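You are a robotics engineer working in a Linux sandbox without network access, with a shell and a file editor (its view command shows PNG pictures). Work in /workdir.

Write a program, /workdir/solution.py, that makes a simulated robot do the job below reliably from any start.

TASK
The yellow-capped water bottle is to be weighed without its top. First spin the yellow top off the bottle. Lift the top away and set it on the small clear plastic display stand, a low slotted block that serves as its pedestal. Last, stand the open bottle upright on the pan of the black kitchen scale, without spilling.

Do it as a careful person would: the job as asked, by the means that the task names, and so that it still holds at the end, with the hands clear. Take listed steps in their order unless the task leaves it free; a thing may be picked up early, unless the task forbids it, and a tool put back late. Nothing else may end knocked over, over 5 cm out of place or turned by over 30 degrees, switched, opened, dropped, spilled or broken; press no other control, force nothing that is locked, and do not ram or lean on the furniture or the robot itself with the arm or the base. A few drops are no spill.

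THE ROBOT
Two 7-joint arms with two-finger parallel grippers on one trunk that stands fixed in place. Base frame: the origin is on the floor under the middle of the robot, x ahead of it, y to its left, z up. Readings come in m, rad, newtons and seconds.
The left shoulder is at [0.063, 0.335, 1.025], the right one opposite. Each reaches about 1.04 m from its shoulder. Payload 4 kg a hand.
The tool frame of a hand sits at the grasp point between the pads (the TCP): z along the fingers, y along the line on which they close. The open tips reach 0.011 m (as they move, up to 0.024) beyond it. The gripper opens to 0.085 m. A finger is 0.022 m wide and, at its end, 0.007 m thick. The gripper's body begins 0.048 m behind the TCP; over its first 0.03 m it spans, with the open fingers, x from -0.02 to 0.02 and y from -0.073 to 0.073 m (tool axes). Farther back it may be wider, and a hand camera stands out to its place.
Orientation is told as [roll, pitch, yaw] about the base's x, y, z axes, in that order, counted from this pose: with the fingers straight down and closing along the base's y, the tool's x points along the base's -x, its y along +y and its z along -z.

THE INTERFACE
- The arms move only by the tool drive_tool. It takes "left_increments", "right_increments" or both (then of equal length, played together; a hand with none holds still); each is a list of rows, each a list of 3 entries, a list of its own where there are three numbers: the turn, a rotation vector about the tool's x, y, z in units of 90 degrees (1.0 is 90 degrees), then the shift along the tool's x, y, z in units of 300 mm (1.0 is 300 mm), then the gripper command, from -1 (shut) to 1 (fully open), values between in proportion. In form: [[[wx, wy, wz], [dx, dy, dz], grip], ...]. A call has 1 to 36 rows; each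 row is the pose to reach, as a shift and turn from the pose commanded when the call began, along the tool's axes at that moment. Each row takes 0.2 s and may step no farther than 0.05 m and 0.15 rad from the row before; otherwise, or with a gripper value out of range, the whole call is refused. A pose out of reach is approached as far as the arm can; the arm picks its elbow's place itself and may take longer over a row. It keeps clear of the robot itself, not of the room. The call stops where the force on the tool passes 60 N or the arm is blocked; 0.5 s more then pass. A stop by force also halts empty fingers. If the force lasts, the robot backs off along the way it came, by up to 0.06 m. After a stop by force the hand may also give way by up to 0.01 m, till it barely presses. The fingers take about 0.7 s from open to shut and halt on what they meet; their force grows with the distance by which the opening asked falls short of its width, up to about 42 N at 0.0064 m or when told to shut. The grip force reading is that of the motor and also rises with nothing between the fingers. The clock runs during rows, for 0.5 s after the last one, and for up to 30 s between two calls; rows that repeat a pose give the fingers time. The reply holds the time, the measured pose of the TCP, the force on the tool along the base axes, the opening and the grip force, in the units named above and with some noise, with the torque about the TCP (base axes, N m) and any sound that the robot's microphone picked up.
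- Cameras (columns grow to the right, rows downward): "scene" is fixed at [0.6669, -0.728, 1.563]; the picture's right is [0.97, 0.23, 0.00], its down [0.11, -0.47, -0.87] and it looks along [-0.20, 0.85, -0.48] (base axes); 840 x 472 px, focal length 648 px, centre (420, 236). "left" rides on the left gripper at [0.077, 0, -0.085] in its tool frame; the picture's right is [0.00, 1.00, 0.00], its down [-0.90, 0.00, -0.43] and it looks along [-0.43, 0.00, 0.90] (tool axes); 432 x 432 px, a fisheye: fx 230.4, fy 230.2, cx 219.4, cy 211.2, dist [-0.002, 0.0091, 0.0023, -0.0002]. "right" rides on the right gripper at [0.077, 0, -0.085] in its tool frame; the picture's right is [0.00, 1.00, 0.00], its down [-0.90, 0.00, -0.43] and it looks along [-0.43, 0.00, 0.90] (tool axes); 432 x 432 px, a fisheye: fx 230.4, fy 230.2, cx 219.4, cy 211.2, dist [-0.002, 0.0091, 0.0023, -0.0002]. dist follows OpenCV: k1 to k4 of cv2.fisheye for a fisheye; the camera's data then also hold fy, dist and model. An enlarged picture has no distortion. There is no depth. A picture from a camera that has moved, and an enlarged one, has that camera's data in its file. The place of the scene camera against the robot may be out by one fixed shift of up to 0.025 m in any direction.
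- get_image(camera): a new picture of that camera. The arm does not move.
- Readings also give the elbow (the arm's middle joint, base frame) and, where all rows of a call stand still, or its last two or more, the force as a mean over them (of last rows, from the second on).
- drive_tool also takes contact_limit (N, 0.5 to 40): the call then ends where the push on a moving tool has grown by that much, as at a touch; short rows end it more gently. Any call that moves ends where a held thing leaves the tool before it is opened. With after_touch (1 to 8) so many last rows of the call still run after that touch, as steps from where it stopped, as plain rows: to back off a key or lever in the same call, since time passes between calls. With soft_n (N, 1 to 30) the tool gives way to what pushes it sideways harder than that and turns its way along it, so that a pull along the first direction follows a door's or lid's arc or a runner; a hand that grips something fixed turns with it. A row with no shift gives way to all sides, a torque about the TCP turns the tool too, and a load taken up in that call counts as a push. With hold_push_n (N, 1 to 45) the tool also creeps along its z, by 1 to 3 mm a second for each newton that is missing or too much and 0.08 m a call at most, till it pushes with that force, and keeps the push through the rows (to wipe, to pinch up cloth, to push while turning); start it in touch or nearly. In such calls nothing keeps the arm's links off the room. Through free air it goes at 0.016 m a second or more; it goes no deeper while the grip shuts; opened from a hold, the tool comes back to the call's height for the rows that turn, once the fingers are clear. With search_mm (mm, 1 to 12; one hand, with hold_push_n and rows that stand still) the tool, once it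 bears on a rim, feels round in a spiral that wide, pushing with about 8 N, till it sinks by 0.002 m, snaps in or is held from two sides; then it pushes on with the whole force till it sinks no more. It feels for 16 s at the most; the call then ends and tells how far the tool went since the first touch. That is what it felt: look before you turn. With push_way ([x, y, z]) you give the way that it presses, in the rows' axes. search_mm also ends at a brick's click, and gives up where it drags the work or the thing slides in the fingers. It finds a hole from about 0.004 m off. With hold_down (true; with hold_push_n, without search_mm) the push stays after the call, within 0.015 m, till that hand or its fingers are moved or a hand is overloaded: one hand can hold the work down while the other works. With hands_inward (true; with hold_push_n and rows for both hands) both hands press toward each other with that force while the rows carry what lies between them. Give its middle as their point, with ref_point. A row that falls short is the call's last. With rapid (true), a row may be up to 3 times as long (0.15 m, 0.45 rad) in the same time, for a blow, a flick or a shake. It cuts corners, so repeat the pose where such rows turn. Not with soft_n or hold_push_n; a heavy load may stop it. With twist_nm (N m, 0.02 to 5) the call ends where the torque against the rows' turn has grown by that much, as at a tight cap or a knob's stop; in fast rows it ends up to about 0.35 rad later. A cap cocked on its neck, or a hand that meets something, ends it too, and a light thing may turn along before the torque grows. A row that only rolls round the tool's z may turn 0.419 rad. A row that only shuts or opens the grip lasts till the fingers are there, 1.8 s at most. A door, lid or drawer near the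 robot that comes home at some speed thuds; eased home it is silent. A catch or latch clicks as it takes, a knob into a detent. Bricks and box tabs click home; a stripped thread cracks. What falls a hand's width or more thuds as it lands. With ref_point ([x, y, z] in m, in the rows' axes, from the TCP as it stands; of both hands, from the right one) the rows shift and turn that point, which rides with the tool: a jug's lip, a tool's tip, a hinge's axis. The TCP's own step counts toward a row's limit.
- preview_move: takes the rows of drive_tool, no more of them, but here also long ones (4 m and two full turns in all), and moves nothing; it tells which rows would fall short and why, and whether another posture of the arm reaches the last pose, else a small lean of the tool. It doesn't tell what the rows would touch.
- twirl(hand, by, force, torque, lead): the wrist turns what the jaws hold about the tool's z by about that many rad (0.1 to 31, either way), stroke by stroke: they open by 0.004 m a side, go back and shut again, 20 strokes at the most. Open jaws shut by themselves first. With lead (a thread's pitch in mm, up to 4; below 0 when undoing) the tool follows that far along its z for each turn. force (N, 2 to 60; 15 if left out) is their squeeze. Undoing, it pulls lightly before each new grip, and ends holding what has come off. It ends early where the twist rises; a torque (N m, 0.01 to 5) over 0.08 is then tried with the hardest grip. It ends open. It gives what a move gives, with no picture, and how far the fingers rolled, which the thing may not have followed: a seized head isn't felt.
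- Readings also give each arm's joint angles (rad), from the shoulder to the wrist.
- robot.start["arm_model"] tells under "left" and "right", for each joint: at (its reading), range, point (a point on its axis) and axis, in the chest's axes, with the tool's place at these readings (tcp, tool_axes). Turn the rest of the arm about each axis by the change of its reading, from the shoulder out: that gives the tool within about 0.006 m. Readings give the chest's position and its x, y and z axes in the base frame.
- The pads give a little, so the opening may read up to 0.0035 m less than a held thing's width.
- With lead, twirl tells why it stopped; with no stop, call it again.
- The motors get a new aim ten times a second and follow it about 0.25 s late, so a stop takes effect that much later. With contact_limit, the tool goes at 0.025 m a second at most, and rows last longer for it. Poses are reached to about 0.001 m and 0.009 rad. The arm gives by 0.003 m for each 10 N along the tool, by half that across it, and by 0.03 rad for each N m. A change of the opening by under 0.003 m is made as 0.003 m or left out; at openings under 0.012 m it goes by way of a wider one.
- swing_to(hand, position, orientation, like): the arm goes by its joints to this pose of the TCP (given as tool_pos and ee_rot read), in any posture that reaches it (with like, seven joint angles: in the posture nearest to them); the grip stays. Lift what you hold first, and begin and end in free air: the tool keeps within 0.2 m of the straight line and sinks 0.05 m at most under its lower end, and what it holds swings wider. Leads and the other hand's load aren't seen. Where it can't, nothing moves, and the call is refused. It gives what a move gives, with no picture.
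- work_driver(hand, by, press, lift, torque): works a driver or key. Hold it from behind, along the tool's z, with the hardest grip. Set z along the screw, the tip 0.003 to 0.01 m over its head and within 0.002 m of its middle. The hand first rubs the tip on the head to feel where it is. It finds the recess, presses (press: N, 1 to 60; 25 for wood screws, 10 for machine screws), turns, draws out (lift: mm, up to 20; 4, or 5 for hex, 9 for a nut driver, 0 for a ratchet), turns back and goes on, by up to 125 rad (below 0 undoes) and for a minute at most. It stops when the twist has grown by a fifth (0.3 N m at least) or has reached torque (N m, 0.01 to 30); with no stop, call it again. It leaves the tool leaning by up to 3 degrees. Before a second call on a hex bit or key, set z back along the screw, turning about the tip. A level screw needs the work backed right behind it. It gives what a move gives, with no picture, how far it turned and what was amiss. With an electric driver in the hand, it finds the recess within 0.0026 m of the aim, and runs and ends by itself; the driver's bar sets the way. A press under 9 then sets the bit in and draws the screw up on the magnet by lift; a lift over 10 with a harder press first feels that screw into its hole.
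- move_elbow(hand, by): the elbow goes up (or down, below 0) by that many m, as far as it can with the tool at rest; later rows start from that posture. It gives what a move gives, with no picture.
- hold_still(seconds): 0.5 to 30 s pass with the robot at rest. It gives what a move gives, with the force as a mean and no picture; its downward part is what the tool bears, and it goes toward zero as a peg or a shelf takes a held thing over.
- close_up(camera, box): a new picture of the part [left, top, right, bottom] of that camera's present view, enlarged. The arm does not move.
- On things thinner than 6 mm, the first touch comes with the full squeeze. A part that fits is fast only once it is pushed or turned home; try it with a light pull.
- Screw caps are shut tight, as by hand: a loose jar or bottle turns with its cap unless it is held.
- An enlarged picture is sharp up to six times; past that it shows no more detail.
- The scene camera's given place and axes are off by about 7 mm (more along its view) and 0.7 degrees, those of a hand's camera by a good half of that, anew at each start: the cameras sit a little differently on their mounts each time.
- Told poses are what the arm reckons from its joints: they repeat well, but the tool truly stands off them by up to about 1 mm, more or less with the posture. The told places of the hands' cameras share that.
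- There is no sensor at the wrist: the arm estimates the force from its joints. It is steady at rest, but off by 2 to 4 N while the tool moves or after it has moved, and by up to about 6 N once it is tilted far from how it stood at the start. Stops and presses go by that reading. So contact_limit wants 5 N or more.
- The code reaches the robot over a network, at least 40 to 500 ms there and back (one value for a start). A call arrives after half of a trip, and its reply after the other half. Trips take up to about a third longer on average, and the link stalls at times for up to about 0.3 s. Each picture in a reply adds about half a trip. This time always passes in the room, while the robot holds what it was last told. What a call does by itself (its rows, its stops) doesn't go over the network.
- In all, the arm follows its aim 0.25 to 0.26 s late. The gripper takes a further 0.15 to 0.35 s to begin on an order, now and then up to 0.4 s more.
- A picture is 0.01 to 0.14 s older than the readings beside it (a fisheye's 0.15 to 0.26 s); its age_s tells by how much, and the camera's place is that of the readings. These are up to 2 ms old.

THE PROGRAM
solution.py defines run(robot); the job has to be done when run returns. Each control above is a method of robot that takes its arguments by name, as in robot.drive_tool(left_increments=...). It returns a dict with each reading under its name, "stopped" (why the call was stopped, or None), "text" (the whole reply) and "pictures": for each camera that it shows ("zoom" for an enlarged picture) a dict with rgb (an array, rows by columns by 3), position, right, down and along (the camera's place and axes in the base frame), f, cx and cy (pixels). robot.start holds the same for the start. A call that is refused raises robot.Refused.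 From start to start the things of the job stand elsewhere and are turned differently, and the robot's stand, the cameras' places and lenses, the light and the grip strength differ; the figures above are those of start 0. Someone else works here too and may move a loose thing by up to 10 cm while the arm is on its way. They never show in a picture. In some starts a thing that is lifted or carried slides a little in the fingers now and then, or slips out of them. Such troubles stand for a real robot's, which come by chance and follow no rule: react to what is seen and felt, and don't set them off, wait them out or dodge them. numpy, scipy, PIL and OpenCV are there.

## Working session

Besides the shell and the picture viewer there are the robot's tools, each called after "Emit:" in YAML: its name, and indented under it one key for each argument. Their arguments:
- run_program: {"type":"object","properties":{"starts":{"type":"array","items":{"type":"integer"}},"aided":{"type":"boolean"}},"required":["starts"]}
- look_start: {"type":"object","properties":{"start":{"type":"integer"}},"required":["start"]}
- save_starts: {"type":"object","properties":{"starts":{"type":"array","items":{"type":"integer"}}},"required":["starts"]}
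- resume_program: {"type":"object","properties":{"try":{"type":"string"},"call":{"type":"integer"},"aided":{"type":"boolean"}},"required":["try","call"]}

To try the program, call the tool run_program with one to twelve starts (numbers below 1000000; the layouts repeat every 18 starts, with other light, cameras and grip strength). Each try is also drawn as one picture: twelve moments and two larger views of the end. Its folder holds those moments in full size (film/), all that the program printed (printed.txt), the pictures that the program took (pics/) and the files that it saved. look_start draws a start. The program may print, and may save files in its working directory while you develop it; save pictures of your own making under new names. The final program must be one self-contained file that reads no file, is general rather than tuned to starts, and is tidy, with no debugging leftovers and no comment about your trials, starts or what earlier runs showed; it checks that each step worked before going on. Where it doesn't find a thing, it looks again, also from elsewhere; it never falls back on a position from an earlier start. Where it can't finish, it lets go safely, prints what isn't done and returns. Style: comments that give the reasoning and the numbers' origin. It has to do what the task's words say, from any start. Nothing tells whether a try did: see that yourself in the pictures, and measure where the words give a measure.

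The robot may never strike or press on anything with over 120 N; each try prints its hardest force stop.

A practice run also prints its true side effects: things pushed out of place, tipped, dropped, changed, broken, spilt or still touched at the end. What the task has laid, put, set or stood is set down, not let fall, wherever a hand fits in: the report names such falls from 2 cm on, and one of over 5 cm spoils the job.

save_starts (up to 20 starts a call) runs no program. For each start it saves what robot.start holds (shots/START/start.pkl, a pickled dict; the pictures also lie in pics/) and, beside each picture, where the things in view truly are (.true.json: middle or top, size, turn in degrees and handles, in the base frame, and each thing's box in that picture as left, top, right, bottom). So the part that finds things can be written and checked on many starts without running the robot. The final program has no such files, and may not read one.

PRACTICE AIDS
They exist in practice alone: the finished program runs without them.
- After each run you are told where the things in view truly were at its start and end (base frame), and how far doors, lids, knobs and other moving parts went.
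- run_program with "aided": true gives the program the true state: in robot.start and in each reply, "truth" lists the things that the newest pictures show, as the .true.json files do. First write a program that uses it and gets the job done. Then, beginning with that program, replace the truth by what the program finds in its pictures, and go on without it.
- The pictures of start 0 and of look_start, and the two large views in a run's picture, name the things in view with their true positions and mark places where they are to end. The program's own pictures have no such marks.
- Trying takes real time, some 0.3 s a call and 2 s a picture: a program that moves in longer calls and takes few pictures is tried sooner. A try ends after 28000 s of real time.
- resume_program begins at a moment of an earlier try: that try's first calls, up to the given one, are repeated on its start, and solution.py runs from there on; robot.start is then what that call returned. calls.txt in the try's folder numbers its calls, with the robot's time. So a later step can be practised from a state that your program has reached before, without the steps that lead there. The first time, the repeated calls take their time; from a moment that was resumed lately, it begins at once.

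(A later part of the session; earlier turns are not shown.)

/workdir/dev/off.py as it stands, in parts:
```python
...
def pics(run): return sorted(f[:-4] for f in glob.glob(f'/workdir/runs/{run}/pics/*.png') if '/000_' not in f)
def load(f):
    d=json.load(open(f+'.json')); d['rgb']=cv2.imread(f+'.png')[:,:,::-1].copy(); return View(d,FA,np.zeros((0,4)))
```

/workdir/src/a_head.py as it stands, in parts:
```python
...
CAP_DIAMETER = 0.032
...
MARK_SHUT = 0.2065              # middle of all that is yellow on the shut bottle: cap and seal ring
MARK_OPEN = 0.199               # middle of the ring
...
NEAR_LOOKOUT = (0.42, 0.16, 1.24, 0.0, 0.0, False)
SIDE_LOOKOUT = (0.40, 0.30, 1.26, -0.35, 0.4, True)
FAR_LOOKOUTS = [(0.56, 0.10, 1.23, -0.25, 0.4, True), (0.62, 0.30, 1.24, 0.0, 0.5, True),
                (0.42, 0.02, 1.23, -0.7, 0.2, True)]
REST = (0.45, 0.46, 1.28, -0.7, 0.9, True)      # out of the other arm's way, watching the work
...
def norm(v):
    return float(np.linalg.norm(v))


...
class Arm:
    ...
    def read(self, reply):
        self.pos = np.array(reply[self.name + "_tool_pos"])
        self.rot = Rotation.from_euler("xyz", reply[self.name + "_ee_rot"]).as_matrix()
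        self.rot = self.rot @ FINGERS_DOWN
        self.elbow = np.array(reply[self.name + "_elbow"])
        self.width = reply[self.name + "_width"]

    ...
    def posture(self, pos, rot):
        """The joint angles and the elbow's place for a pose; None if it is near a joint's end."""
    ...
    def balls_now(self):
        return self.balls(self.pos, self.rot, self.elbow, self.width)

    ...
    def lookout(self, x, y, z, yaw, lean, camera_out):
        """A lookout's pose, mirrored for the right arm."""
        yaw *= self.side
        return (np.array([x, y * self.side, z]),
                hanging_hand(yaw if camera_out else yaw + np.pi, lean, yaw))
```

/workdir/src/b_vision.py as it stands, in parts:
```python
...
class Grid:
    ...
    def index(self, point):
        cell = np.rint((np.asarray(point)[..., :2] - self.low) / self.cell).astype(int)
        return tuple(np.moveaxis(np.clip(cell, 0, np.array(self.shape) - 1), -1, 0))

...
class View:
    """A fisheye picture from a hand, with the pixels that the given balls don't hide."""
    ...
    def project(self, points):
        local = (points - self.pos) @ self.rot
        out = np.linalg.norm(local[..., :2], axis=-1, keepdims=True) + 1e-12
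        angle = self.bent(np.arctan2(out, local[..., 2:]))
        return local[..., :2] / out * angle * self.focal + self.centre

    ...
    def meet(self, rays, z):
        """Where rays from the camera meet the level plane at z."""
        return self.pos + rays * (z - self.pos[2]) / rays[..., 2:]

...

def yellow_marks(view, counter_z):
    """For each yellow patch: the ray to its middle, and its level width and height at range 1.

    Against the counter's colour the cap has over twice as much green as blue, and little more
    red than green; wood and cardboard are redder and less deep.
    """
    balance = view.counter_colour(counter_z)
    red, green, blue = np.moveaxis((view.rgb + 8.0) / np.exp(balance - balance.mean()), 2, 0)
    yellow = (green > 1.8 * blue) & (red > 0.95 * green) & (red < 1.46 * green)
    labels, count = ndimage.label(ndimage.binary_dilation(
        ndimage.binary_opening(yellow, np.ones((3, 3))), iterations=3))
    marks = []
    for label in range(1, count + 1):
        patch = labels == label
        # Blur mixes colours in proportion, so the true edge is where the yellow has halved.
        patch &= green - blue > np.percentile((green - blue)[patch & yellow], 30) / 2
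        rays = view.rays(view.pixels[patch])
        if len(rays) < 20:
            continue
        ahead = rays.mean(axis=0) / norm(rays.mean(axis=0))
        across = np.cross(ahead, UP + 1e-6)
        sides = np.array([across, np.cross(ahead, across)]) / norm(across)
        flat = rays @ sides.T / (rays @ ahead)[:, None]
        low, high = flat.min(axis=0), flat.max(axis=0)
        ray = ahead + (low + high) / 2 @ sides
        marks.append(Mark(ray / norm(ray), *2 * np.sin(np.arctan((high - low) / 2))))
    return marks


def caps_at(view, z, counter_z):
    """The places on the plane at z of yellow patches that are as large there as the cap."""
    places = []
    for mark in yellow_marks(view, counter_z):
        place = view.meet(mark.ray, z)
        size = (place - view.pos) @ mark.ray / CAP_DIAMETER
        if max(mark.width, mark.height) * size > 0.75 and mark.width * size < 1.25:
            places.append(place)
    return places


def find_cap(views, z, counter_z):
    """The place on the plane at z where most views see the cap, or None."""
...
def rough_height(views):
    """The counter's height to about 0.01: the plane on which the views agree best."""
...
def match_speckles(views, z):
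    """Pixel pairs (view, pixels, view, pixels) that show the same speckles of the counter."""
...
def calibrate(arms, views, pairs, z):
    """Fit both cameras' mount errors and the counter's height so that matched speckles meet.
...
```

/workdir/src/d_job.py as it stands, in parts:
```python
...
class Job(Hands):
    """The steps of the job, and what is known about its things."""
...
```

```bash
cd /workdir; python3 dev/sum.py '008_*' | cut -c1-600; echo; tail -32 runs/008_start18/log.txt | cut -c1-260
```

```text
008_start18 left take_bottle unscrew ! unscrew Trouble the right hand did not get to [ 0.42 -0.12  1.18]: None ! get_cap Trouble the right hand did not get to [ 0.42 -0.12  1.18]: None ! work Trouble the right hand did not get to [ 0.42 -0.12  1.18]: None give_up ! put_cap_aside Trouble the right hand did not get to [ 0.44 -0.25  1.18]: None rest_capper ! rest_capper Trouble the right hand did not get to [ 0.45 -0.46  1.28]: None real 249 s
008_start19 left take_bottle carry fetch_cap rest_capper seek ! seek Trouble the cap is nowhere to be seen ! fetch_cap Trouble the cap is nowhere to be seen ! get_cap Trouble the cap is nowhere to be seen ! work Trouble the cap is nowhere to be seen give_up rest_capper real 212 s
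008_start21 left take_bottle carry unscrew ! unscrew Trouble the right hand did not get to [ 0.46 -0.17  1.18]: None ! get_cap Trouble the right hand did not get to [ 0.46 -0.17  1.18]: None ! work Trouble the right hand did not get to [ 0.46 -0.17  1.18]: None give_up ! put_cap_aside Trouble the right hand did not get to [ 0.6  -0.18  1.18]: None rest_capper ! rest_capper Trouble the right hand did not get to [ 0.45 -0.46  1.28]: None real 271 s
008_start22 left take_bottle approach False approach False approach False approach False approach False ! take_bottle Trouble the bottle could not be gripped ! work Trouble the bottle could not be gripped give_up rest_capper real 125 s
008_start23 left take_bottle carry #29:BSLID[  0. -13.] carry take_bottle unscrew #62:CSLID[-4.] set_cap rest_capper weigh carry ! check_end Trouble the bottle is not seen upright on the pan ! work Trouble the bottle is not seen upright on the pan give_up rest_capper real 368 s
008_start26 left take_bottle carry unscrew set_cap rest_capper weigh carry ! check_end Trouble the bottle is not seen upright on the pan ! work Trouble the bottle is not seen upright on the pan give_up rest_capper real 374 s
008_start27 left take_bottle carry unscrew ! unscrew Trouble the right hand did not get to [ 0.47 -0.19  1.18]: None ! get_cap Trouble the right hand did not get to [ 0.47 -0.19  1.18]: None ! work Trouble the right hand did not get to [ 0.47 -0.19  1.18]: None give_up ! put_cap_aside Trouble the right hand did not get to [ 0.6  -0.18  1.18]: None rest_capper ! rest_capper Trouble the right hand did not get to [ 0.45 -0.46  1.28]: None real 280 s
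008_start31 left take_bottle carry unscrew ! unscrew Trouble the right hand did not get to [ 0.48 -0.16  1.18]: None ! get_cap Trouble the right hand did not get to [ 0.48 -0.16  1.18]: None ! work Trouble the right hand did not get to [ 0.48 -0.16  1.18]: None give_up ! put_cap_aside Trouble the right hand did not get to [ 0.58 -0.22  1.18]: None rest_capper ! rest_capper Trouble the right hand did not get to [ 0.45 -0.46  1.28]: None real 251 s
008_start32 left take_bottle carry unscrew ! unscrew Trouble the right hand did not get to [ 0.42 -0.16  1.18]: None ! get_cap Trouble the right hand did not get to [ 0.42 -0.16  1.18]: None ! work Trouble the right hand did not get to [ 0.42 -0.16  1.18]: None give_up ! put_cap_aside Trouble the right hand did not get to [ 0.44 -0.29  1.18]: None rest_capper ! rest_capper Trouble the right hand did not get to [ 0.45 -0.46  1.28]: None real 262 s
008_start33 left take_bottle carry #29:BSLID[ -1. -18.] ! carry Trouble the bottle could not be carried on: None ! bring_bottle Trouble the bottle could not be carried on: None ! work Trouble the bottle could not be carried on: None give_up rest_capper real 120 s

   #33 pic14 r 
   #34 84s drive r [.4215 -.1178 1.1767] w0.0000 Fz0.0 q3 -0.2 q7 -1.3  B .423 -.116 1.016
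   #35 85s drive r [.4223 -.1166 1.1709] w0.0000 Fz-0.3 q3 -0.2 q7 -1.3  B .423 -.116 1.017
> touch_down r 1.1502
   #36 88s drive r [.4221 -.1165 1.1501] w0.0000 Fz-0.2 q3 -0.2 q7 -1.3 STOP stopped in row 8 (right hand): the force on the tool changed by as much as was asked; the commanded pose now l B .422 -.116 1.016
< touch_down True 
   #37 89s drive r [.4221 -.1166 1.1581] w0.0000 Fz-0.2 q3 -0.2 q7 -1.3  B .423 -.116 1.017
   #38 91s drive r [.4222 -.1166 1.1580] w0.0556 Fz-0.2 q3 -0.2 q7 -1.3  B .423 -.116 1.016
   #39 92s drive r [.4219 -.1164 1.1374] w0.0556 Fz-0.5 q3 -0.2 q7 -1.3  C .423 -.116 1.120
   #40 122s twirl r [.4219 -.1169 1.1468] w0.0316 Fz0.4 q3 -1.1 q7 3.1 STOP it has come off its thread and is still held B .423 -.116 1.017 | C .422 -.117 1.128
   #41 125s drive r [.4221 -.1170 1.1828] w0.0316 Fz-0.9 q3 -1.2 q7 3.1  C .422 -.117 1.164
   #42 127s drive r [.4207 -.1162 1.1819] w0.0316 Fz-0.2 q3 -1.8 q7 3.1  right hand out of re: row 4 (row 4: joint 6, 7 at its end (1 is at the shoulder); short by 0.002 m and 0.14 rad) C .421 -.116 1.163 t1
   #43 128s drive r [.4202 -.1161 1.1806] w0.0316 Fz0.2 q3 -1.8 q7 3.1  right hand out of re: row 1 (row 1: joint 6, 7 at its end (1 is at the shoulder); short by 0.001 m and 0.105 rad) C .420 -.116 1.162 t1
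! unscrew Trouble the right hand did not get to [ 0.42 -0.12  1.18]: None
! get_cap Trouble the right hand did not get to [ 0.42 -0.12  1.18]: None
! work Trouble the right hand did not get to [ 0.42 -0.12  1.18]: None
> give_up
> put_cap_aside
   #44 129s drive r [.4191 -.1173 1.1795] w0.0316 Fz0.6 q3 -1.8 q7 3.1  right hand out of re: row 1 (row 1: joint 6, 7 at its end (1 is at the shoulder); short by 0.007 m and 0.105 rad) C .419 -.117 1.161 t1
   #45 130s drive r [.4184 -.1178 1.1790] w0.0316 Fz0.0 q3 -1.8 q7 3.1  right hand out of re: row 1 (row 1: joint 6, 7 at its end (1 is at the shoulder); short by 0.007 m and 0.105 rad) C .418 -.118 1.160 t1
! put_cap_aside Trouble the right hand did not get to [ 0.44 -0.25  1.18]: None
> rest_capper
   #46 131s drive r [.4173 -.1188 1.1779] w0.0316 Fz0.0 q3 -1.9 q7 3.1  right hand out of re: row 1 (row 1: joint 6, 7 at its end (1 is at the shoulder); short by 0.014 m and 0.105 rad) C .418 -.119 1.159 t2
   #47 132s drive r [.4175 -.1197 1.1775] w0.0316 Fz0.3 q3 -1.9 q7 3.1  right hand out of re: row 1 (row 1: joint 6, 7 at its end (1 is at the shoulder); short by 0.015 m and 0.105 rad) 
! rest_capper Trouble the right hand did not get to [ 0.45 -0.46  1.28]: None
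> put_bottle_down
> clear_holder
> let_go
   #48 134s drive l [.4215 -.1124 1.0157] w0.0853 Fz0.3 q3 -0.2 q7 -0.0  B .423 -.116 1.016
   #49 136s drive l [.4095 -.0437 1.0156] w0.0853 Fz0.8 q3 -0.2 q7 0.0  
   #50 138s drive l [.4038 -.0126 1.1507] w0.0853 Fz0.6 q3 -0.2 q7 -0.5  C .417 -.119 1.159 t2
real 249 s, 50 calls
```

```bash
cd /workdir; echo 19; sed -n '/> take_bottle/,$p' runs/008_start19/log.txt | cut -c1-150 | head -50; echo 22; sed -n '/< survey/,$p' runs/008_start22/log.txt | cut -c1-150 | head -50
```

```text
19
> take_bottle
   #15 53s swing l [.6198 -.0459 1.2587] w0.0852 Fz0.0 q3 -0.0 q7 -0.5  
> approach R 0
   #16 54s drive l [.6196 -.0464 1.2092] w0.0852 Fz-0.1 q3 -0.0 q7 -0.3  
   #17 pic7 l 
< sight_mark ([.7265 -.1518 1.1053] asp1.08) 
   #18 56s drive l [.6519 -.0784 1.1383] w0.0852 Fz1.1 q3 -0.0 q7 -0.2  
   #19 pic8 l 
< sight_mark ([.7281 -.1540 1.1053] asp1.00) 
   #20 58s drive l [.6668 -.0947 1.0683] w0.0852 Fz-0.1 q3 0.0 q7 -0.2  
   #21 pic9 l 
< sight_mark ([.7236 -.1497 1.1112] asp0.77) 
   #22 60s drive l [.6704 -.0968 1.0044] w0.0852 Fz0.6 q3 0.0 q7 -0.1  
   #23 pic10 l 
< sight_mark ([.7219 -.1485 1.1184] asp0.67) 
   #24 62s drive l [.7038 -.1311 1.0034] w0.0852 Fz-0.3 q3 0.0 q7 -0.1  
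   #25 pic11 l 
< sight_mark ([.7195 -.1458 1.1163] asp0.50) 
   #26 63s drive l [.7168 -.1429 1.0035] w0.0852 Fz-1.0 q3 0.0 q7 -0.2  
< approach True 
   #27 65s drive l [.7169 -.1428 1.0040] w0.0592 Fz-1.2 q3 0.0 q7 -0.2  B .711 -.137 1.016 | C .711 -.137 1.120
> bring_bottle [.4650 -.1900 .8988] -0.1500
> carry [.4650 -.1900 .8988] -0.1500
> seat_bottle
   #28 pic12 l 
< sight_mark ([.7202 -.1473 1.1136] asp0.23) 
   #29 69s drive l [.6867 -.1400 1.0158] w0.0592 Fz-5.6 q3 0.0 q7 -0.1  B .681 -.134 1.028 | C .681 -.134 1.132
   #30 pic13 l B .681 -.134 1.029
< sight_mark ([.6900 -.1444 1.1259] asp0.23) 
   #31 72s drive l [.6070 -.1408 1.0162] w0.0592 Fz-5.6 q3 -0.0 q7 -0.0  B .601 -.135 1.029 | C .601 -.135 1.132
   #32 pic14 l B .601 -.135 1.028
< sight_mark ([.6099 -.1449 1.1252] asp0.23) 
   #33 75s drive l [.5269 -.1409 1.0166] w0.0592 Fz-5.7 q3 -0.0 q7 0.0  B .521 -.135 1.029 | C .521 -.135 1.133
   #34 pic15 l C .521 -.135 1.132
< sight_mark ([.5306 -.1450 1.1262] asp0.22) 
   #35 78s drive l [.4531 -.1574 1.0156] w0.0592 Fz-4.1 q3 -0.1 q7 0.1  B .447 -.152 1.028 | C .447 -.152 1.132
   #36 pic16 l B .447 -.151 1.029 | C .448 -.151 1.132
< sight_mark ([.4565 -.1615 1.1255] asp0.23) 
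   #37 80s drive l [.4616 -.1867 1.0162] w0.0592 Fz-6.3 q3 -0.1 q7 0.1  B .456 -.181 1.029 | C .456 -.181 1.132
   #38 pic17 l 
< sight_mark ([.4648 -.1910 1.1260] asp0.23) 
< carry None slide 0.0003
> set_down
> touch_down l 1.0038
   #39 82s drive l [.4616 -.1868 1.0043] w0.0592 Fz-3.9 q3 -0.1 q7 0.1 STOP stopped in row 6 (left hand): the force on the tool changed by as much as 
< touch_down True 
> get_cap
> seat_bottle
   #40 pic18 l 
< sight_mark ([.4652 -.1910 1.1137] asp0.23) 
22
< survey None stand ([.4081 .0828 .9415] 0.8296) pan [.6674 .1293 .9455] z 0.9275 foot [.4977 -.1005 .9275]
> share_out
< share_out None holder left
> take_bottle
   #15 55s swing l [.4370 .0150 1.2876] w0.0851 Fz-1.9 q3 -0.1 q7 -0.9  
> approach R 0
   #16 56s drive l [.4364 .0140 1.2373] w0.0851 Fz-2.6 q3 -0.1 q7 -0.7  
   #17 pic7 l 
< sight_mark ([.4840 -.0735 1.1340] asp1.10) 
< approach False 
   #18 58s drive l [.4365 .0142 1.2376] w0.0851 Fz-2.6 q3 -0.1 q7 -0.7  
> approach R 0
   #19 60s drive l [.4318 .0451 1.2372] w0.0851 Fz-2.1 q3 0.0 q7 -0.8  
   #20 pic8 l 
< sight_mark ([.4857 -.0707 1.1340] asp1.10) 
   #21 62s drive l [.4435 .0254 1.1674] w0.0851 Fz-2.6 q3 0.1 q7 -0.5  
   #22 pic9 l 
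< sight_mark ([.4828 -.0640 1.1340] asp0.97) 
   #23 64s drive l [.4483 .0133 1.0983] w0.0851 Fz-1.8 q3 0.0 q7 -0.2  
   #24 pic10 l 
< sight_mark ([.4839 -.0711 1.1244] asp0.77) 
   #25 66s drive l [.4530 -.0027 1.0317] w0.0851 Fz-3.1 q3 0.0 q7 -0.0  
   #26 pic11 l 
< sight_mark ([.4963 -.0934 1.1211] asp0.64) 
< approach False 
   #27 69s drive l [.4530 -.0024 1.2384] w0.0851 Fz-1.9 q3 -0.0 q7 -0.8  
> approach R 0
   #28 70s drive l [.4346 .0217 1.2375] w0.0851 Fz-1.7 q3 0.0 q7 -0.7  
   #29 pic12 l 
< sight_mark ([.4840 -.0731 1.1340] asp1.06) 
   #30 72s drive l [.4347 .0187 1.1674] w0.0851 Fz-2.4 q3 -0.0 q7 -0.4  
   #31 pic13 l 
< sight_mark ([.4805 -.0655 1.1340] asp1.00) 
   #32 74s drive l [.4399 .0097 1.0973] w0.0851 Fz-3.0 q3 0.0 q7 -0.2  
   #33 pic14 l 
< sight_mark ([.4939 -.0904 1.1187] asp0.83) 
< approach False 
   #34 77s drive l [.4405 .0099 1.2376] w0.0851 Fz-3.4 q3 -0.0 q7 -0.7  
> approach R 0
   #35 78s drive l [.4501 .0319 1.2379] w0.0851 Fz-2.3 q3 0.1 q7 -0.8  
   #36 pic15 l 
< sight_mark ([.4889 -.0707 1.1340] asp1.10) 
   #37 80s drive l [.4540 .0284 1.1671] w0.0851 Fz-0.7 q3 0.1 q7 -0.6  
   #38 pic16 l 
< sight_mark ([.4859 -.0628 1.1340] asp0.97) 
   #39 82s drive l [.4566 .0167 1.0975] w0.0851 Fz-1.7 q3 0.1 q7 -0.3  
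   #40 pic17 l 
< sight_mark ([.4956 -.0899 1.1183] asp0.83) 
< approach False 
   #41 85s drive l [.4572 .0169 1.2380] w0.0851 Fz-3.6 q3 0.1 q7 -0.8  
```

```bash
cd /workdir; echo 33; sed -n '/< survey/,$p' runs/008_start33/log.txt | cut -c1-250 | head -50; echo 23; tail -12 runs/008_start23/log.txt | cut -c1-150; tail -8 runs/008_start26/log.txt | cut -c1-150
```

```text
33
< survey None stand ([.6813 -.0826 .9238] 1.6707) pan [.8209 .0788 .9278] z 0.9098 foot [.8243 -.1200 .9098]
> share_out
< share_out None holder left
> take_bottle
   #15 52s swing l [.7237 -.0381 1.2692] w0.0853 Fz-1.1 q3 -0.0 q7 -0.5  
> approach R 0
   #16 54s drive l [.7239 -.0365 1.2206] w0.0853 Fz-1.5 q3 -0.0 q7 -0.4  
   #17 pic7 l 
< sight_mark ([.8253 -.1209 1.1163] asp1.05) 
   #18 56s drive l [.7442 -.0552 1.1495] w0.0853 Fz-0.6 q3 0.0 q7 -0.3  
   #19 pic8 l 
< sight_mark ([.8252 -.1205 1.1163] asp1.00) 
   #20 58s drive l [.7598 -.0661 1.0795] w0.0853 Fz-1.1 q3 0.0 q7 -0.3  
   #21 pic9 l 
< sight_mark ([.8316 -.1263 1.1142] asp0.79) 
   #22 60s drive l [.7734 -.0790 1.0149] w0.0853 Fz0.2 q3 0.0 q7 -0.2  
   #23 pic10 l 
< sight_mark ([.8297 -.1244 1.1207] asp0.66) 
   #24 62s drive l [.8108 -.1088 1.0159] w0.0853 Fz-1.0 q3 0.0 q7 -0.2  
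   #25 pic11 l 
< sight_mark ([.8263 -.1219 1.1210] asp0.69) 
   #26 64s drive l [.8228 -.1194 1.0136] w0.0853 Fz-0.2 q3 0.0 q7 -0.3  
< approach True 
   #27 66s drive l [.8229 -.1185 1.0141] w0.0583 Fz0.1 q3 0.0 q7 -0.3  B .825 -.120 1.017 | C .825 -.120 1.120
> bring_bottle [.5400 -.2200 .9098] -0.0000
> carry [.5400 -.2200 .9098] -0.0000
> seat_bottle
   #28 pic12 l 
< sight_mark ([.8268 -.1230 1.1212] asp0.65) 
   #29 70s drive l [.7869 -.1554 1.0319] w0.0577 Fz2.4 q3 0.0 q7 -0.2  B .788 -.156 1.017 | C .788 -.157 1.120
   #30 pic13 l 
< sight_mark ([.7900 -.1598 1.1193] asp0.71) 
! carry Trouble the bottle could not be carried on: None
! bring_bottle Trouble the bottle could not be carried on: None
! work Trouble the bottle could not be carried on: None
> give_up
> put_cap_aside
> rest_capper
   #31 72s drive r [.4497 -.4600 1.2801] w0.0853 Fz0.1 q3 0.1 q7 1.6  
> put_bottle_down
> touch_down l 1.0148
   #32 73s drive l [.7868 -.1555 1.0319] w0.0577 Fz-0.3 q3 0.0 q7 -0.2 STOP stopped in row 4 (left hand): the force on the tool changed by as much as was asked; the commanded pose now li 
< touch_down True 
> clear_holder
> let_go
   #33 75s drive l [.7868 -.1555 1.0321] w0.0853 Fz-1.1 q3 0.0 q7 -0.2  B .789 -.156 1.016 | C .789 -.156 1.120
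   #34 77s drive l [.7346 -.1085 1.0320] w0.0853 Fz0.2 q3 0.0 q7 -0.2  
   #35 79s drive l [.7113 -.0897 1.1505] w0.0853 Fz0.3 q3 -0.0 q7 -0.3  
real 120 s, 35 calls
23
   #99 pic39 l 
< sight_mark (None None) 
! check_end Trouble the bottle is not seen upright on the pan
! work Trouble the bottle is not seen upright on the pan
> give_up
> put_cap_aside
> rest_capper
   #100 186s drive r [.4494 -.4602 1.2802] w0.0552 Fz-2.6 q3 0.2 q7 1.6  
> put_bottle_down
> clear_holder
   #101 187s drive l [.7449 .1938 1.1686] w0.0848 Fz-0.3 q3 0.1 q7 -0.4  
real 368 s, 101 calls
> give_up
> put_cap_aside
> rest_capper
   #88 183s drive r [.4499 -.4600 1.2806] w0.0552 Fz-1.1 q3 0.5 q7 1.6  
> put_bottle_down
> clear_holder
   #89 184s drive l [.7517 .1707 1.1683] w0.0851 Fz1.4 q3 0.1 q7 -0.3  
real 374 s, 89 calls
```

```bash
cd /workdir; grep -h -A4 ' twirl ' runs/007_start{1,2,4,6}/log.txt runs/008_start{23,26}/log.txt | cut -c1-120; echo; for d in runs/00[678]_*; do echo -n "$(basename $d) "; grep -h '< survey' $d/log.txt | grep -o ' z 0.[0-9]*' | tr '\n' ' '; done; echo; sed -n 27,31p runs/008_start33/calls.txt | cut -c1-1500; ls runs/008_start33
```

```text
   #50 139s twirl r [.4638 -.1874 1.1470] w0.0314 Fz-0.7 q3 -0.5 q7 2.8 STOP it has come off its thread and is still hel
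   #51 142s drive r [.4640 -.1874 1.1775] w0.0314 Fz-1.2 q3 -0.5 q7 2.8  B .464 -.187 1.017 t1 | C .463 -.187 1.159 t1
   #52 148s drive r [.4640 -.1871 1.1770] w0.0314 Fz0.6 q3 -0.1 q7 0.0  C .464 -.187 1.159
   #53 pic19 r 
< sight_cap [.0000 .0004 .0184] 
--
   #41 118s twirl r [.4234 -.2842 1.1473] w0.0313 Fz-1.6 q3 -0.3 q7 2.7 STOP it has come off its thread and is still hel
   #42 120s drive r [.4236 -.2844 1.1774] w0.0313 Fz-2.5 q3 -0.3 q7 2.7  C .424 -.284 1.159
   #43 126s drive r [.4242 -.2845 1.1775] w0.0313 Fz-0.9 q3 -0.0 q7 0.0  C .424 -.285 1.159
   #44 pic15 r 
< sight_cap [.0000 .0009 .0121] 
--
   #46 124s twirl r [.4604 -.1867 1.1467] w0.0311 Fz0.4 q3 -0.5 q7 2.8 STOP it has come off its thread and is still held
   #47 126s drive r [.4602 -.1865 1.1771] w0.0311 Fz0.3 q3 -0.5 q7 2.8  C .460 -.186 1.161
   #48 132s drive r [.4607 -.1863 1.1766] w0.0311 Fz0.1 q3 -0.0 q7 -0.0  C .461 -.186 1.160
   #49 pic17 r 
< sight_cap [.0000 .0013 .0213] 
--
   #54 148s twirl l [.4776 .0161 1.1484] w0.0313 Fz-0.6 q3 0.5 q7 -2.7 STOP it has come off its thread and is still held
   #55 150s drive l [.4776 .0160 1.1778] w0.0313 Fz-0.8 q3 0.5 q7 -2.7  C .478 .015 1.159 t1
   #56 156s drive l [.4771 .0167 1.1780] w0.0313 Fz-1.2 q3 -0.1 q7 -0.0  C .477 .017 1.160
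   #57 pic21 l 
< sight_cap [.0000 .0011 .0184] 
--
   #60 129s twirl r [.5560 -.1728 1.1475] w0.0317 Fz-1.5 q3 -0.7 q7 2.9 STOP it has come off its thread and is still hel
   #61 131s drive r [.5556 -.1728 1.1829] w0.0317 Fz-3.1 q3 -0.6 q7 2.9  C .555 -.173 1.164 t1
   #62 137s drive r [.5560 -.1729 1.1834] w0.0317 Fz-0.9 q3 -0.1 q7 -0.0  C .557 -.173 1.169 t1
> set_cap
> get_cap
--
   #50 124s twirl r [.5521 -.1559 1.1474] w0.0313 Fz-0.5 q3 -0.7 q7 2.8 STOP it has come off its thread and is still hel
   #51 126s drive r [.5525 -.1561 1.1834] w0.0313 Fz-0.8 q3 -0.7 q7 2.9  B .553 -.156 1.016 | C .553 -.156 1.165
   #52 132s drive r [.5524 -.1559 1.1833] w0.0313 Fz1.5 q3 -0.1 q7 -0.0  B .553 -.156 1.017
> set_cap
> get_cap

006_start0  z 0.9137 006_start3  z 0.9119 006_start5  z 0.9156 007_start1  z 0.9110 007_start10  z 0.9087 007_start11  z 0.9122 007_start12  z 0.9072 007_start2  z 0.9176 007_start4  z 0.9067 007_start6  z 0.9082 007_start7  z 0.9012 007_start8  z 0.9179 007_start9  z 0.9095 008_start18  z 0.9102 008_start19  z 0.8988 008_start21  z 0.9060 008_start22  z 0.9275 008_start23  z 0.9134 008_start26  z 0.9081 008_start27  z 0.9144 008_start31  z 0.9192 008_start32  z 0.9144 008_start33  z 0.9098 
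27 65.8 s drive_tool
28 66.5 s get_image
29 70.2 s drive_tool
30 70.4 s get_image
31 71.8 s drive_tool
calls.txt
film
film.png
log.txt
map.pkl
map.png
pics
printed.txt
solution.py
```

```bash
cd /workdir; cat dev/off.py; sed -n '/> carry/,/> unscrew/p' runs/008_start23/log.txt | cut -c1-140 | head -40
```

```text
import sys,pickle,time,json,glob,re
exec(''.join(open('/workdir/src/'+f).read() for f in('a_head.py','b_vision.py','c_plan.py','d_job.py')))
np.set_printoptions(precision=3,suppress=True,linewidth=170)
class FA: mount_error=np.zeros(6)
def pics(run): return sorted(f[:-4] for f in glob.glob(f'/workdir/runs/{run}/pics/*.png') if '/000_' not in f)
def load(f):
    d=json.load(open(f+'.json')); d['rgb']=cv2.imread(f+'.png')[:,:,::-1].copy(); return View(d,FA,np.zeros((0,4)))
> carry [.5550 -.1750 .9134] 0.1500
> seat_bottle
   #28 pic12 l 
< sight_mark ([.7534 -.1329 1.1199] asp0.70) 
   #29 62s drive l [.7143 -.1650 1.0313] w0.0595 Fz-0.3 q3 0.0 q7 -0.2  B .716 -.167 1.017 t1 | C .715 -.168 1.120 t1
   #30 pic13 l 
< sight_mark ([.7157 -.1708 1.1175] asp0.73) 
< carry None slide 0.0151
> set_down
> touch_down l 1.0337
   #31 64s drive l [.7141 -.1647 1.0313] w0.0595 Fz-0.6 q3 0.0 q7 -0.2 STOP stopped in row 3 (left hand): the force on the tool changed by a
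< touch_down True 
> carry [.5550 -.1750 .9134] 0.1500
> seat_bottle
> let_go
   #32 66s drive l [.7142 -.1647 1.0312] w0.0851 Fz-2.0 q3 0.0 q7 -0.2  B .717 -.167 1.016 | C .717 -.166 1.120
   #33 67s drive l [.6654 -.1144 1.0318] w0.0851 Fz-2.2 q3 0.0 q7 -0.1  
> take_bottle
> approach R 3
   #34 68s drive l [.6634 -.1173 1.0182] w0.0851 Fz-1.4 q3 0.0 q7 -0.1  
   #35 pic14 l 
< sight_mark ([.7212 -.1737 1.1194] asp0.65) 
   #36 70s drive l [.7039 -.1562 1.0183] w0.0851 Fz-2.5 q3 -0.0 q7 -0.2  
   #37 pic15 l 
< sight_mark ([.7169 -.1689 1.1194] asp0.69) 
   #38 71s drive l [.7141 -.1662 1.0177] w0.0851 Fz-1.9 q3 -0.0 q7 -0.2  
< approach True 
   #39 73s drive l [.7144 -.1652 1.0179] w0.0595 Fz-2.2 q3 -0.0 q7 -0.2  B .717 -.168 1.017 | C .717 -.168 1.120
   #40 pic16 l 
< sight_mark ([.7162 -.1704 1.1198] asp0.70) 
   #41 76s drive l [.6634 -.1697 1.0299] w0.0595 Fz-6.8 q3 -0.0 q7 -0.1  B .665 -.172 1.028 t1 | C .666 -.173 1.132 t1
   #42 pic17 l 
< sight_mark ([.6660 -.1758 1.1316] asp0.70) 
   #43 78s drive l [.5825 -.1685 1.0301] w0.0595 Fz-6.4 q3 -0.0 q7 -0.1  B .584 -.171 1.029 | C .584 -.172 1.132
   #44 pic18 l B .585 -.171 1.029 | C .585 -.172 1.132
< sight_mark ([.5836 -.1735 1.1322] asp0.71) 
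   #45 80s drive l [.5541 -.1690 1.0293] w0.0595 Fz-5.7 q3 -0.1 q7 -0.1  B .556 -.172 1.028 | C .557 -.173 1.131
   #46 pic19 l 
< sight_mark ([.5559 -.1754 1.1315] asp0.71) 
< carry None slide 0.0014
```

```bash
cd /workdir; cat dev/t9.py; ls runs/008_start22/pics | head -20; nproc; cat runs/008_start22/pics/001*.json | head -c 900
```

```text
import sys,pickle,time
exec(''.join(open('src/'+f).read() for f in('a_head.py','b_vision.py','c_plan.py','d_job.py')))
np.set_printoptions(precision=3,suppress=True,linewidth=170)
ims=[]
for s in (0,5,7,10,13,15,16,17):
    d=pickle.load(open(f'runs/005_start{s}/views.pkl','rb'))
    class R: start=d['start']
    J=Job(R); A={a.name:a for a in J.arms}; V=[]
    for v in d['views']:
        if v['hand']=='scene' or v['tag'].startswith('hover'): continue
        for a in A.values(): a.read(v['state'])
        V.append(View(v['pic'],A[v['hand']],np.vstack([a.balls_now() for a in A.values()])))
    z=rough_height(V); z,sure=calibrate(J.arms,V,match_speckles(V,z),z)
    J.foot=at_height(find_cap(V,z+MARK_SHUT,z),z)
    for v in V: v.hide(bottle_balls(J.foot))
    J.stand,J.scale=find_stand(V,Grid.ahead(0.002),z),find_scale(V,z)
    t=time.time(); J.counter=c=Counter(V,z,sure,J.foot,J.scale); spot,slant=J.share_out(); t=time.time()-t
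    way=way_to_stand(J.capper,J.stand,z)
    r1=c.route(J.holder,J.foot,spot,J.stand,J.scale); r2=c.route(J.holder,spot,pan_of(J.scale),J.stand,J.scale)
    hb=J.holder.balls_along(way_in(spot,J.holder.slanted(spot,slant))[-1:],.06)
    print(s,J.holder.name,J.foot,spot,'slant %.2f'%slant,'lean %.2f'%np.arccos(min(1,-way[-1][1][2,2])),'gap %.3f'%clearance(np.vstack([hb,bottle_balls(spot)]),swept(J.capper,way)),'holds',np.array(c.best_hold(J.holder,J.foot)),np.array(c.best_hold(J.holder,pan_of(J.scale))),'maxz %.3f %.3f'%(r1[:,2].max()-z,r2[:,2].max()-z),'%.1fs'%t)
    im=np.dstack([c.inside*90,c.bare*120+(c.heights(J.stand,J.scale)==0)*80,(c.room==0)*255]).astype(np.uint8)
    im[c.grid.index(r1)]=255; im[c.grid.index(r2)]=(0,255,255); im=cv2.resize(im,None,fx=2,fy=2,interpolation=0)
    for b in hb[hb[:,2]<1.15]: cv2.circle(im,tuple(int(x) for x in((b[:2]-c.grid.low)/.0025)[::-1]),int(b[3]/.0025),(255,100,255),1)
    ims.append(im)
cv2.imwrite('dev/v.png',np.vstack([np.hstack(ims[:4]),np.hstack(ims[4:])]))
000_left.json
000_left.png
000_right.json
000_right.png
000_scene.json
000_scene.png
003_left.json
003_left.png
004_right.json
004_right.png
009_left.json
009_left.png
010_right.json
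010_right.png
012_left.json
012_left.png
016_right.json
016_right.png
022_left.json
022_left.png
2cat: 'runs/008_start22/pics/001*.json': No such file or directory
```

```bash
cd /workdir; cat runs/008_start22/pics/003_left.json; echo; cat >> dev/off.py <<'E'
S0=pickle.load(open(sorted(glob.glob('/workdir/shots/*/start.pkl'))[0],'rb'))
def survey_views(run):
    class R: start=S0
    J=Job(R); A={a.name:a for a in J.arms}; F=pics(run)[:6]; V=[]
    def put(a,l):
        a.pos,a.rot=a.lookout(*l); a.elbow=a.posture(a.pos,a.rot)[1]
    plan=[(NEAR_LOOKOUT,NEAR_LOOKOUT)]*2+[(SIDE_LOOKOUT,SIDE_LOOKOUT)]*2+[(FAR_LOOKOUTS[0],SIDE_LOOKOUT),(REST,FAR_LOOKOUTS[0])]
    for f,(l,r) in zip(F,plan):
        put(A['left'],l); put(A['right'],r)
        d=json.load(open(f+'.json')); d['rgb']=cv2.imread(f+'.png')[:,:,::-1].copy()
        V.append(View(d,A[f.split('_')[-1]],np.vstack([a.balls_now() for a in A.values()])))
    return J,V
def truth0(run):
    l=open(f'/workdir/runs/{run}/log.txt').readline()
    return {k:np.array([a,b,c],float) for k,a,b,c in re.findall(r'\b([BCSP]) (-?[\d.]+) (-?[\d.]+) (-?[\d.]+)',l)}
E
cat > dev/t16.py <<'E'
exec(open('/workdir/dev/off.py').read())
out={}
for d in sorted(glob.glob('/workdir/runs/00[678]_*')):
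    run=d.split('/')[-1]; J,V=survey_views(run); T=truth0(run)
    z0=rough_height(V); pairs=match_speckles(V,z0); z,sure=calibrate(J.arms,V,pairs,z0)
    cap=find_cap(V,z+MARK_SHUT,z); R=[]
    for v in V:
        for m in yellow_marks(v,z):
            if norm(v.meet(m.ray,cap[2])-cap)<0.04: R.append((v,m))
    A=sum(np.eye(3)-np.outer(m.ray,m.ray) for v,m in R); b=sum((np.eye(3)-np.outer(m.ray,m.ray))@v.pos for v,m in R)
    p=np.linalg.solve(A,b); wz=np.array([(v.pos+m.ray*CAP_DIAMETER/m.width)[2] for v,m in R])
    print(run,'rough %.0f z %.1f'%((z0-.91)*1e3,(z-.91)*1e3),'pairs',len(pairs),sum(len(p[1]) for p in pairs),'n',len(R),'tri',((p-T['C']+[0,0,.0035])*1e3).round(1),'plane',((cap-T['C'])[:2]*1e3).round(1),'width z',((wz-1.1165)*1e3).round(0),'mount z',(np.array([a.mount_error[2] for a in J.arms])*1e3).round(1),flush=True)
E
timeout 550 python3 dev/t16.py
```

```text
{"position": [0.3429, 0.1601, 1.3253], "right": [0.0021, 1.0, 0.0004], "down": [0.903, -0.002, 0.4296], "along": [0.4296, -0.0006, -0.903], "f": 230.4, "cx": 219.4, "cy": 211.2, "fy": 230.2, "dist": [-0.002, 0.0091, 0.0023, -0.0002], "model": "fisheye", "age_s": 0.223}
006_start0 rough 10 z 3.7 pairs 15 3907 n 5 tri [-0.7  1.1  2. ] plane [-0.3  1.1] width z [-3. -1. -4. -5.  4.] mount z [-0.1  1.8]
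006_start3 rough 10 z 1.8 pairs 15 2842 n 6 tri [ 0.6 -0.2 -0.8] plane [-0.9  0. ] width z [-10.  -8. -32. -10. -10. -16.] mount z [-1.2 -6.4]
006_start5 rough 0 z 5.6 pairs 15 4461 n 2 tri [-1.5 -0.7  7.2] plane [-0.4 -1.7] width z [1. 4.] mount z [ -0.9 -11.4]
007_start1 rough 10 z 1.0 pairs 15 3405 n 4 tri [-1.5 -2.2 -3.6] plane [-2.3 -1.2] width z [ -8. -56.  -4.  -5.] mount z [-1.3  1.9]
007_start10 rough 10 z -1.3 pairs 15 3754 n 4 tri [-1.2 -2.9 -2.5] plane [ 0.8 -4. ] width z [ -9. -49.  11.   2.] mount z [0.1 7.8]
007_start11 rough 0 z 2.3 pairs 15 4007 n 6 tri [ 0.8  1.3 -1.1] plane [ 0.5 -0.1] width z [  -7.   -3. -176.   -9.   -4.    3.] mount z [ 3.2 -8.5]
007_start12 rough 10 z -2.8 pairs 15 2869 n 5 tri [-0.2 -1.2 -2. ] plane [-0.2 -1.3] width z [ -7.  -8. -10.  -9.  -9.] mount z [15.5 -2.4]
007_start2 rough 10 z 7.6 pairs 15 3942 n 2 tri [-2.4 -0.5  7.1] plane [-2.5 -0.4] width z [ 0. -1.] mount z [ -4.2 -11.2]
007_start4 rough 0 z -3.3 pairs 15 2912 n 6 tri [ 2.3  0.  -4.7] plane [0.9 0.3] width z [ -9.  -9. -13. -12. -11. -15.] mount z [ 2.8 -2.5]
007_start6 rough 10 z -1.8 pairs 15 4167 n 4 tri [-0.6 -0.9 -0.7] plane [-0.1 -1.4] width z [-24.  -9.  -7.  -7.] mount z [5. 2.]
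007_start7 rough -10 z -8.8 pairs 15 4148 n 4 tri [ -0.3  -3.5 -14.2] plane [ 0.9 -1.7] width z [-291.  -28.  -18.  -16.] mount z [ 3.2 -0.8]
007_start8 rough 0 z 7.9 pairs 15 3641 n 2 tri [-2.9 -1.9  7.4] plane [-3.2 -1.6] width z [2. 3.] mount z [-5.  -4.6]
007_start9 rough 10 z -0.6 pairs 15 3177 n 4 tri [-3.5 -2.3 -2.4] plane [-4.6 -2.8] width z [-34. -23.   4.  -8.] mount z [ 4.1 -4. ]
008_start18 rough 0 z 0.2 pairs 15 3860 n 4 tri [-0.5  0.   0.2] plane [-0.1 -0.2] width z [-6. -8. -8. -5.] mount z [ -1. -12.]
008_start19 rough 0 z -11.2 pairs 15 3522 n 3 tri [  1.8  -3.2 -17.1] plane [ 1.4 -1.5] width z [-47. -18. -19.] mount z [12.4  2.4]
008_start21 rough 0 z -4.0 pairs 15 2989 n 6 tri [ 0.6  0.3 -3.9] plane [0.4 0.2] width z [-11.  -9. -21. -11. -15.  -6.] mount z [0.8 2.2]
008_start22 rough 10 z 17.5 pairs 15 2650 n 6 tri [-2.   0.3 16.2] plane [-3.3  0.5] width z [ 4. 11.  3.  6. 12.  4.] mount z [-11.5 -21.3]
008_start23 rough 0 z 3.4 pairs 15 4294 n 2 tri [-2.1 -1.3  3.3] plane [-2.2 -1.3] width z [-12.  -5.] mount z [-7.2 -0.9]
008_start26 rough 10 z -1.9 pairs 15 3687 n 2 tri [-0.4 -1.1 -3. ] plane [-1.2 -0.7] width z [ -6. -10.] mount z [ 8.9 -0.6]
008_start27 rough 0 z 4.3 pairs 15 3511 n 4 tri [-1.6 -1.7  2.6] plane [-1.9 -1.7] width z [-13. -11.  12.  -0.] mount z [ 0.4 -4.4]
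008_start31 rough 0 z 9.3 pairs 15 3354 n 6 tri [-1.9 -0.1  9.3] plane [-1.7  0. ] width z [ 6.  1. -0.  3.  1.  1.] mount z [ -5.9 -16.4]
008_start32 rough 0 z 4.4 pairs 15 3784 n 5 tri [-2.5 -0.6  3.8] plane [-2.8 -0.3] width z [-3. 16. -3. -6. -2.] mount z [-11.  -3.]
008_start33 rough 10 z -0.1 pairs 15 3596 n 2 tri [ 0.7 -1.9 -1.5] plane [-0.7 -1. ] width z [-9. -5.] mount z [ 6.1 -4. ]
```

```bash
cd /workdir; python3 - <<'E'
import cv2,glob,numpy as np
a=[cv2.imread(sorted(glob.glob(f'runs/008_start{s}/pics/*.png'))[-1]) for s in (23,26)]
a.append(cv2.imread(sorted(glob.glob('runs/008_start19/pics/*_left.png'))[-1]))
cv2.imwrite('dev/v.png',np.hstack(a))
E
```

```text
(no output)
```

View /workdir/dev/v.png

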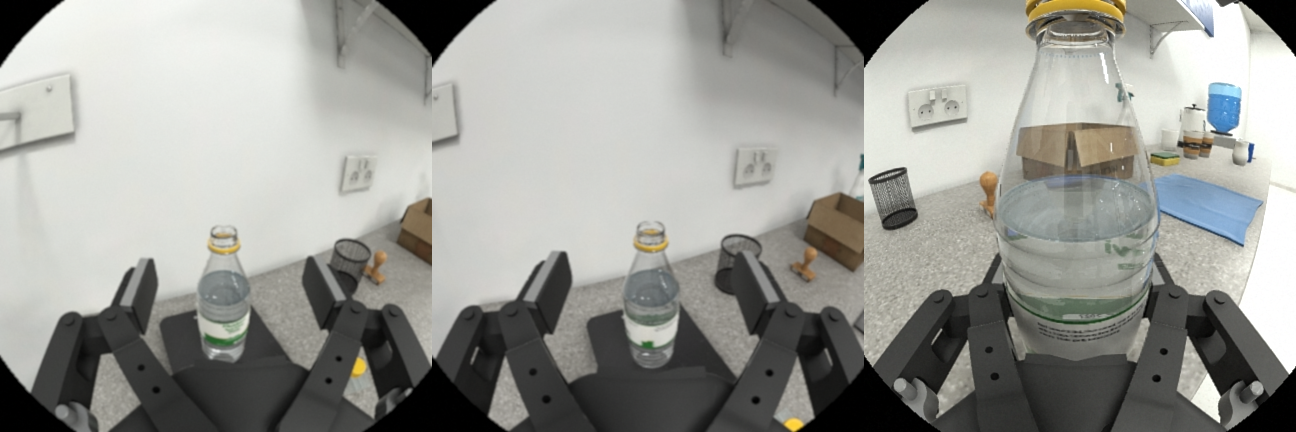

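```bash
cd /workdir; cat > dev/t17.py <<'E'
exec(open('/workdir/dev/off.py').read())
src=open('/workdir/src/b_vision.py').read()
i=src.index('def yellow_marks'); j=src.index('def caps_at')
exec(src[i:j].replace('def yellow_marks','def ym2').replace('np.ones((3, 3))','np.ones((2, 2))'))
for s in (23,26):
    v=load(pics(f'008_start{s}')[-1])
    for fn in (yellow_marks,ym2):
        print(s,[(v.meet(m.ray,.928+MARK_OPEN).round(3),round(m.width*norm(v.meet(m.ray,.928+MARK_OPEN)-v.pos),3)) for m in fn(v,.91)])
n=[0,0]
for run in ('008_start23','008_start26','007_start7','007_start2','007_start11'):
    for f in pics(run):
        v=load(f); a,b=yellow_marks(v,.91),ym2(v,.91); n[0]+=len(a); n[1]+=len(b)
        for m in b:
            if not any(m.ray@k.ray>.999 for k in a): print(run,f[-9:],v.project(v.pos+m.ray).round(0),round(m.width,3),round(m.height,3))
        for m in a:
            k=max(b,key=lambda k:k.ray@m.ray)
            if abs(k.width/m.width-1)>.05: print('  width',run,f[-9:],v.project(v.pos+m.ray).round(0),round(m.width,3),round(k.width,3))
print(n)
E
timeout 500 python3 dev/t17.py | cut -c1-200 | head -70
```

```text
23 [(array([0.821, 0.162, 1.127]), np.float64(0.008)), (array([0.681, 0.138, 1.127]), np.float64(0.009))]
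23 [(array([0.822, 0.158, 1.127]), np.float64(0.02)), (array([0.681, 0.138, 1.127]), np.float64(0.009))]
26 [(array([0.83 , 0.136, 1.127]), np.float64(0.015)), (array([0.659, 0.138, 1.127]), np.float64(0.008))]
26 [(array([0.834, 0.135, 1.127]), np.float64(0.025)), (array([0.659, 0.138, 1.127]), np.float64(0.008))]
008_start23 004_right [  6. 260.] 0.043 0.032
008_start23 004_right [ 12. 271.] 0.022 0.023
008_start23 004_right [234. 355.] 0.029 0.018
008_start23 /054_left [307. 169.] 0.035 0.029
008_start23 /056_left [293. 166.] 0.052 0.029
  width 008_start23 /058_left [294. 164.] 0.035 0.039
008_start23 /089_left [295. 162.] 0.035 0.03
008_start23 /089_left [  2. 357.] 0.017 0.031
008_start23 090_right [415. 308.] 0.082 0.058
008_start23 090_right [424. 321.] 0.023 0.028
008_start23 /091_left [293. 162.] 0.056 0.031
008_start23 /091_left [  2. 357.] 0.02 0.034
008_start23 /093_left [321. 170.] 0.039 0.029
008_start23 113_right [411. 300.] 0.034 0.03
  width 008_start23 /119_left [221. 251.] 0.039 0.099
008_start26 004_right [ 16. 271.] 0.033 0.031
008_start26 /022_left [365. 221.] 0.038 0.027
008_start26 /040_left [342. 174.] 0.044 0.03
008_start26 /042_left [301. 165.] 0.074 0.035
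008_start26 068_right [411. 318.] 0.087 0.025
008_start26 075_right [418. 312.] 0.042 0.03
008_start26 075_right [408. 323.] 0.044 0.029
008_start26 /078_left [290. 160.] 0.03 0.027
008_start26 079_right [402. 279.] 0.028 0.028
008_start26 079_right [410. 291.] 0.068 0.051
008_start26 /082_left [308. 167.] 0.074 0.034
  width 008_start26 /084_left [346. 172.] 0.035 0.048
008_start26 /087_left [376. 178.] 0.03 0.027
008_start26 100_right [408. 287.] 0.101 0.063
  width 008_start26 /106_left [221. 248.] 0.073 0.121
  width 007_start7 /010_left [373.   1.] 0.028 0.033
  width 007_start7 /023_left [329. 214.] 0.036 0.058
007_start7 /025_left [336. 201.] 0.04 0.029
  width 007_start7 /028_left [344. 184.] 0.035 0.044
  width 007_start7 /030_left [348. 167.] 0.039 0.065
  width 007_start7 /032_left [355. 171.] 0.044 0.06
  width 007_start7 /036_left [358. 173.] 0.039 0.043
  width 007_start7 /039_left [346. 173.] 0.044 0.053
  width 007_start7 /041_left [313. 166.] 0.053 0.104
  width 007_start7 /044_left [284. 161.] 0.039 0.099
007_start7 073_right [213. 196.] 0.031 0.018
007_start7 091_right [409. 286.] 0.055 0.044
007_start7 /097_left [282. 161.] 0.047 0.032
007_start7 /099_left [304. 164.] 0.087 0.034
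  width 007_start7 /101_left [357. 173.] 0.035 0.109
  width 007_start7 /104_left [395. 184.] 0.053 0.074
007_start7 /106_left [429. 198.] 0.023 0.025
007_start7 122_right [407. 283.] 0.028 0.028
007_start7 122_right [413. 291.] 0.045 0.038
  width 007_start7 /127_left [216. 248.] 0.108 0.134
007_start2 011_right [429. 166.] 0.052 0.028
007_start2 017_right [333. 359.] 0.023 0.022
  width 007_start2 /064_left [252.   6.] 0.068 0.072
  width 007_start2 /067_left [272.  18.] 0.046 0.061
007_start2 /117_left [218. 242.] 0.117 0.035
007_start11 004_right [  2. 259.] 0.022 0.023
  width 007_start11 /009_left [429. 109.] 0.041 0.055
  width 007_start11 /022_left [430. 211.] 0.02 0.024
007_start11 /029_left [154. 148.] 0.03 0.023
007_start11 /035_left [150. 150.] 0.06 0.03
007_start11 059_right [ 12. 333.] 0.022 0.03
  width 007_start11 /099_left [297. 164.] 0.035 0.104
  width 007_start11 /102_left [350. 175.] 0.049 0.053
  width 007_start11 /104_left [382. 183.] 0.048 0.061
007_start11 /115_left [224.  78.] 0.029 0.017
007_start11 /117_left [224.  78.] 0.029 0.017
```

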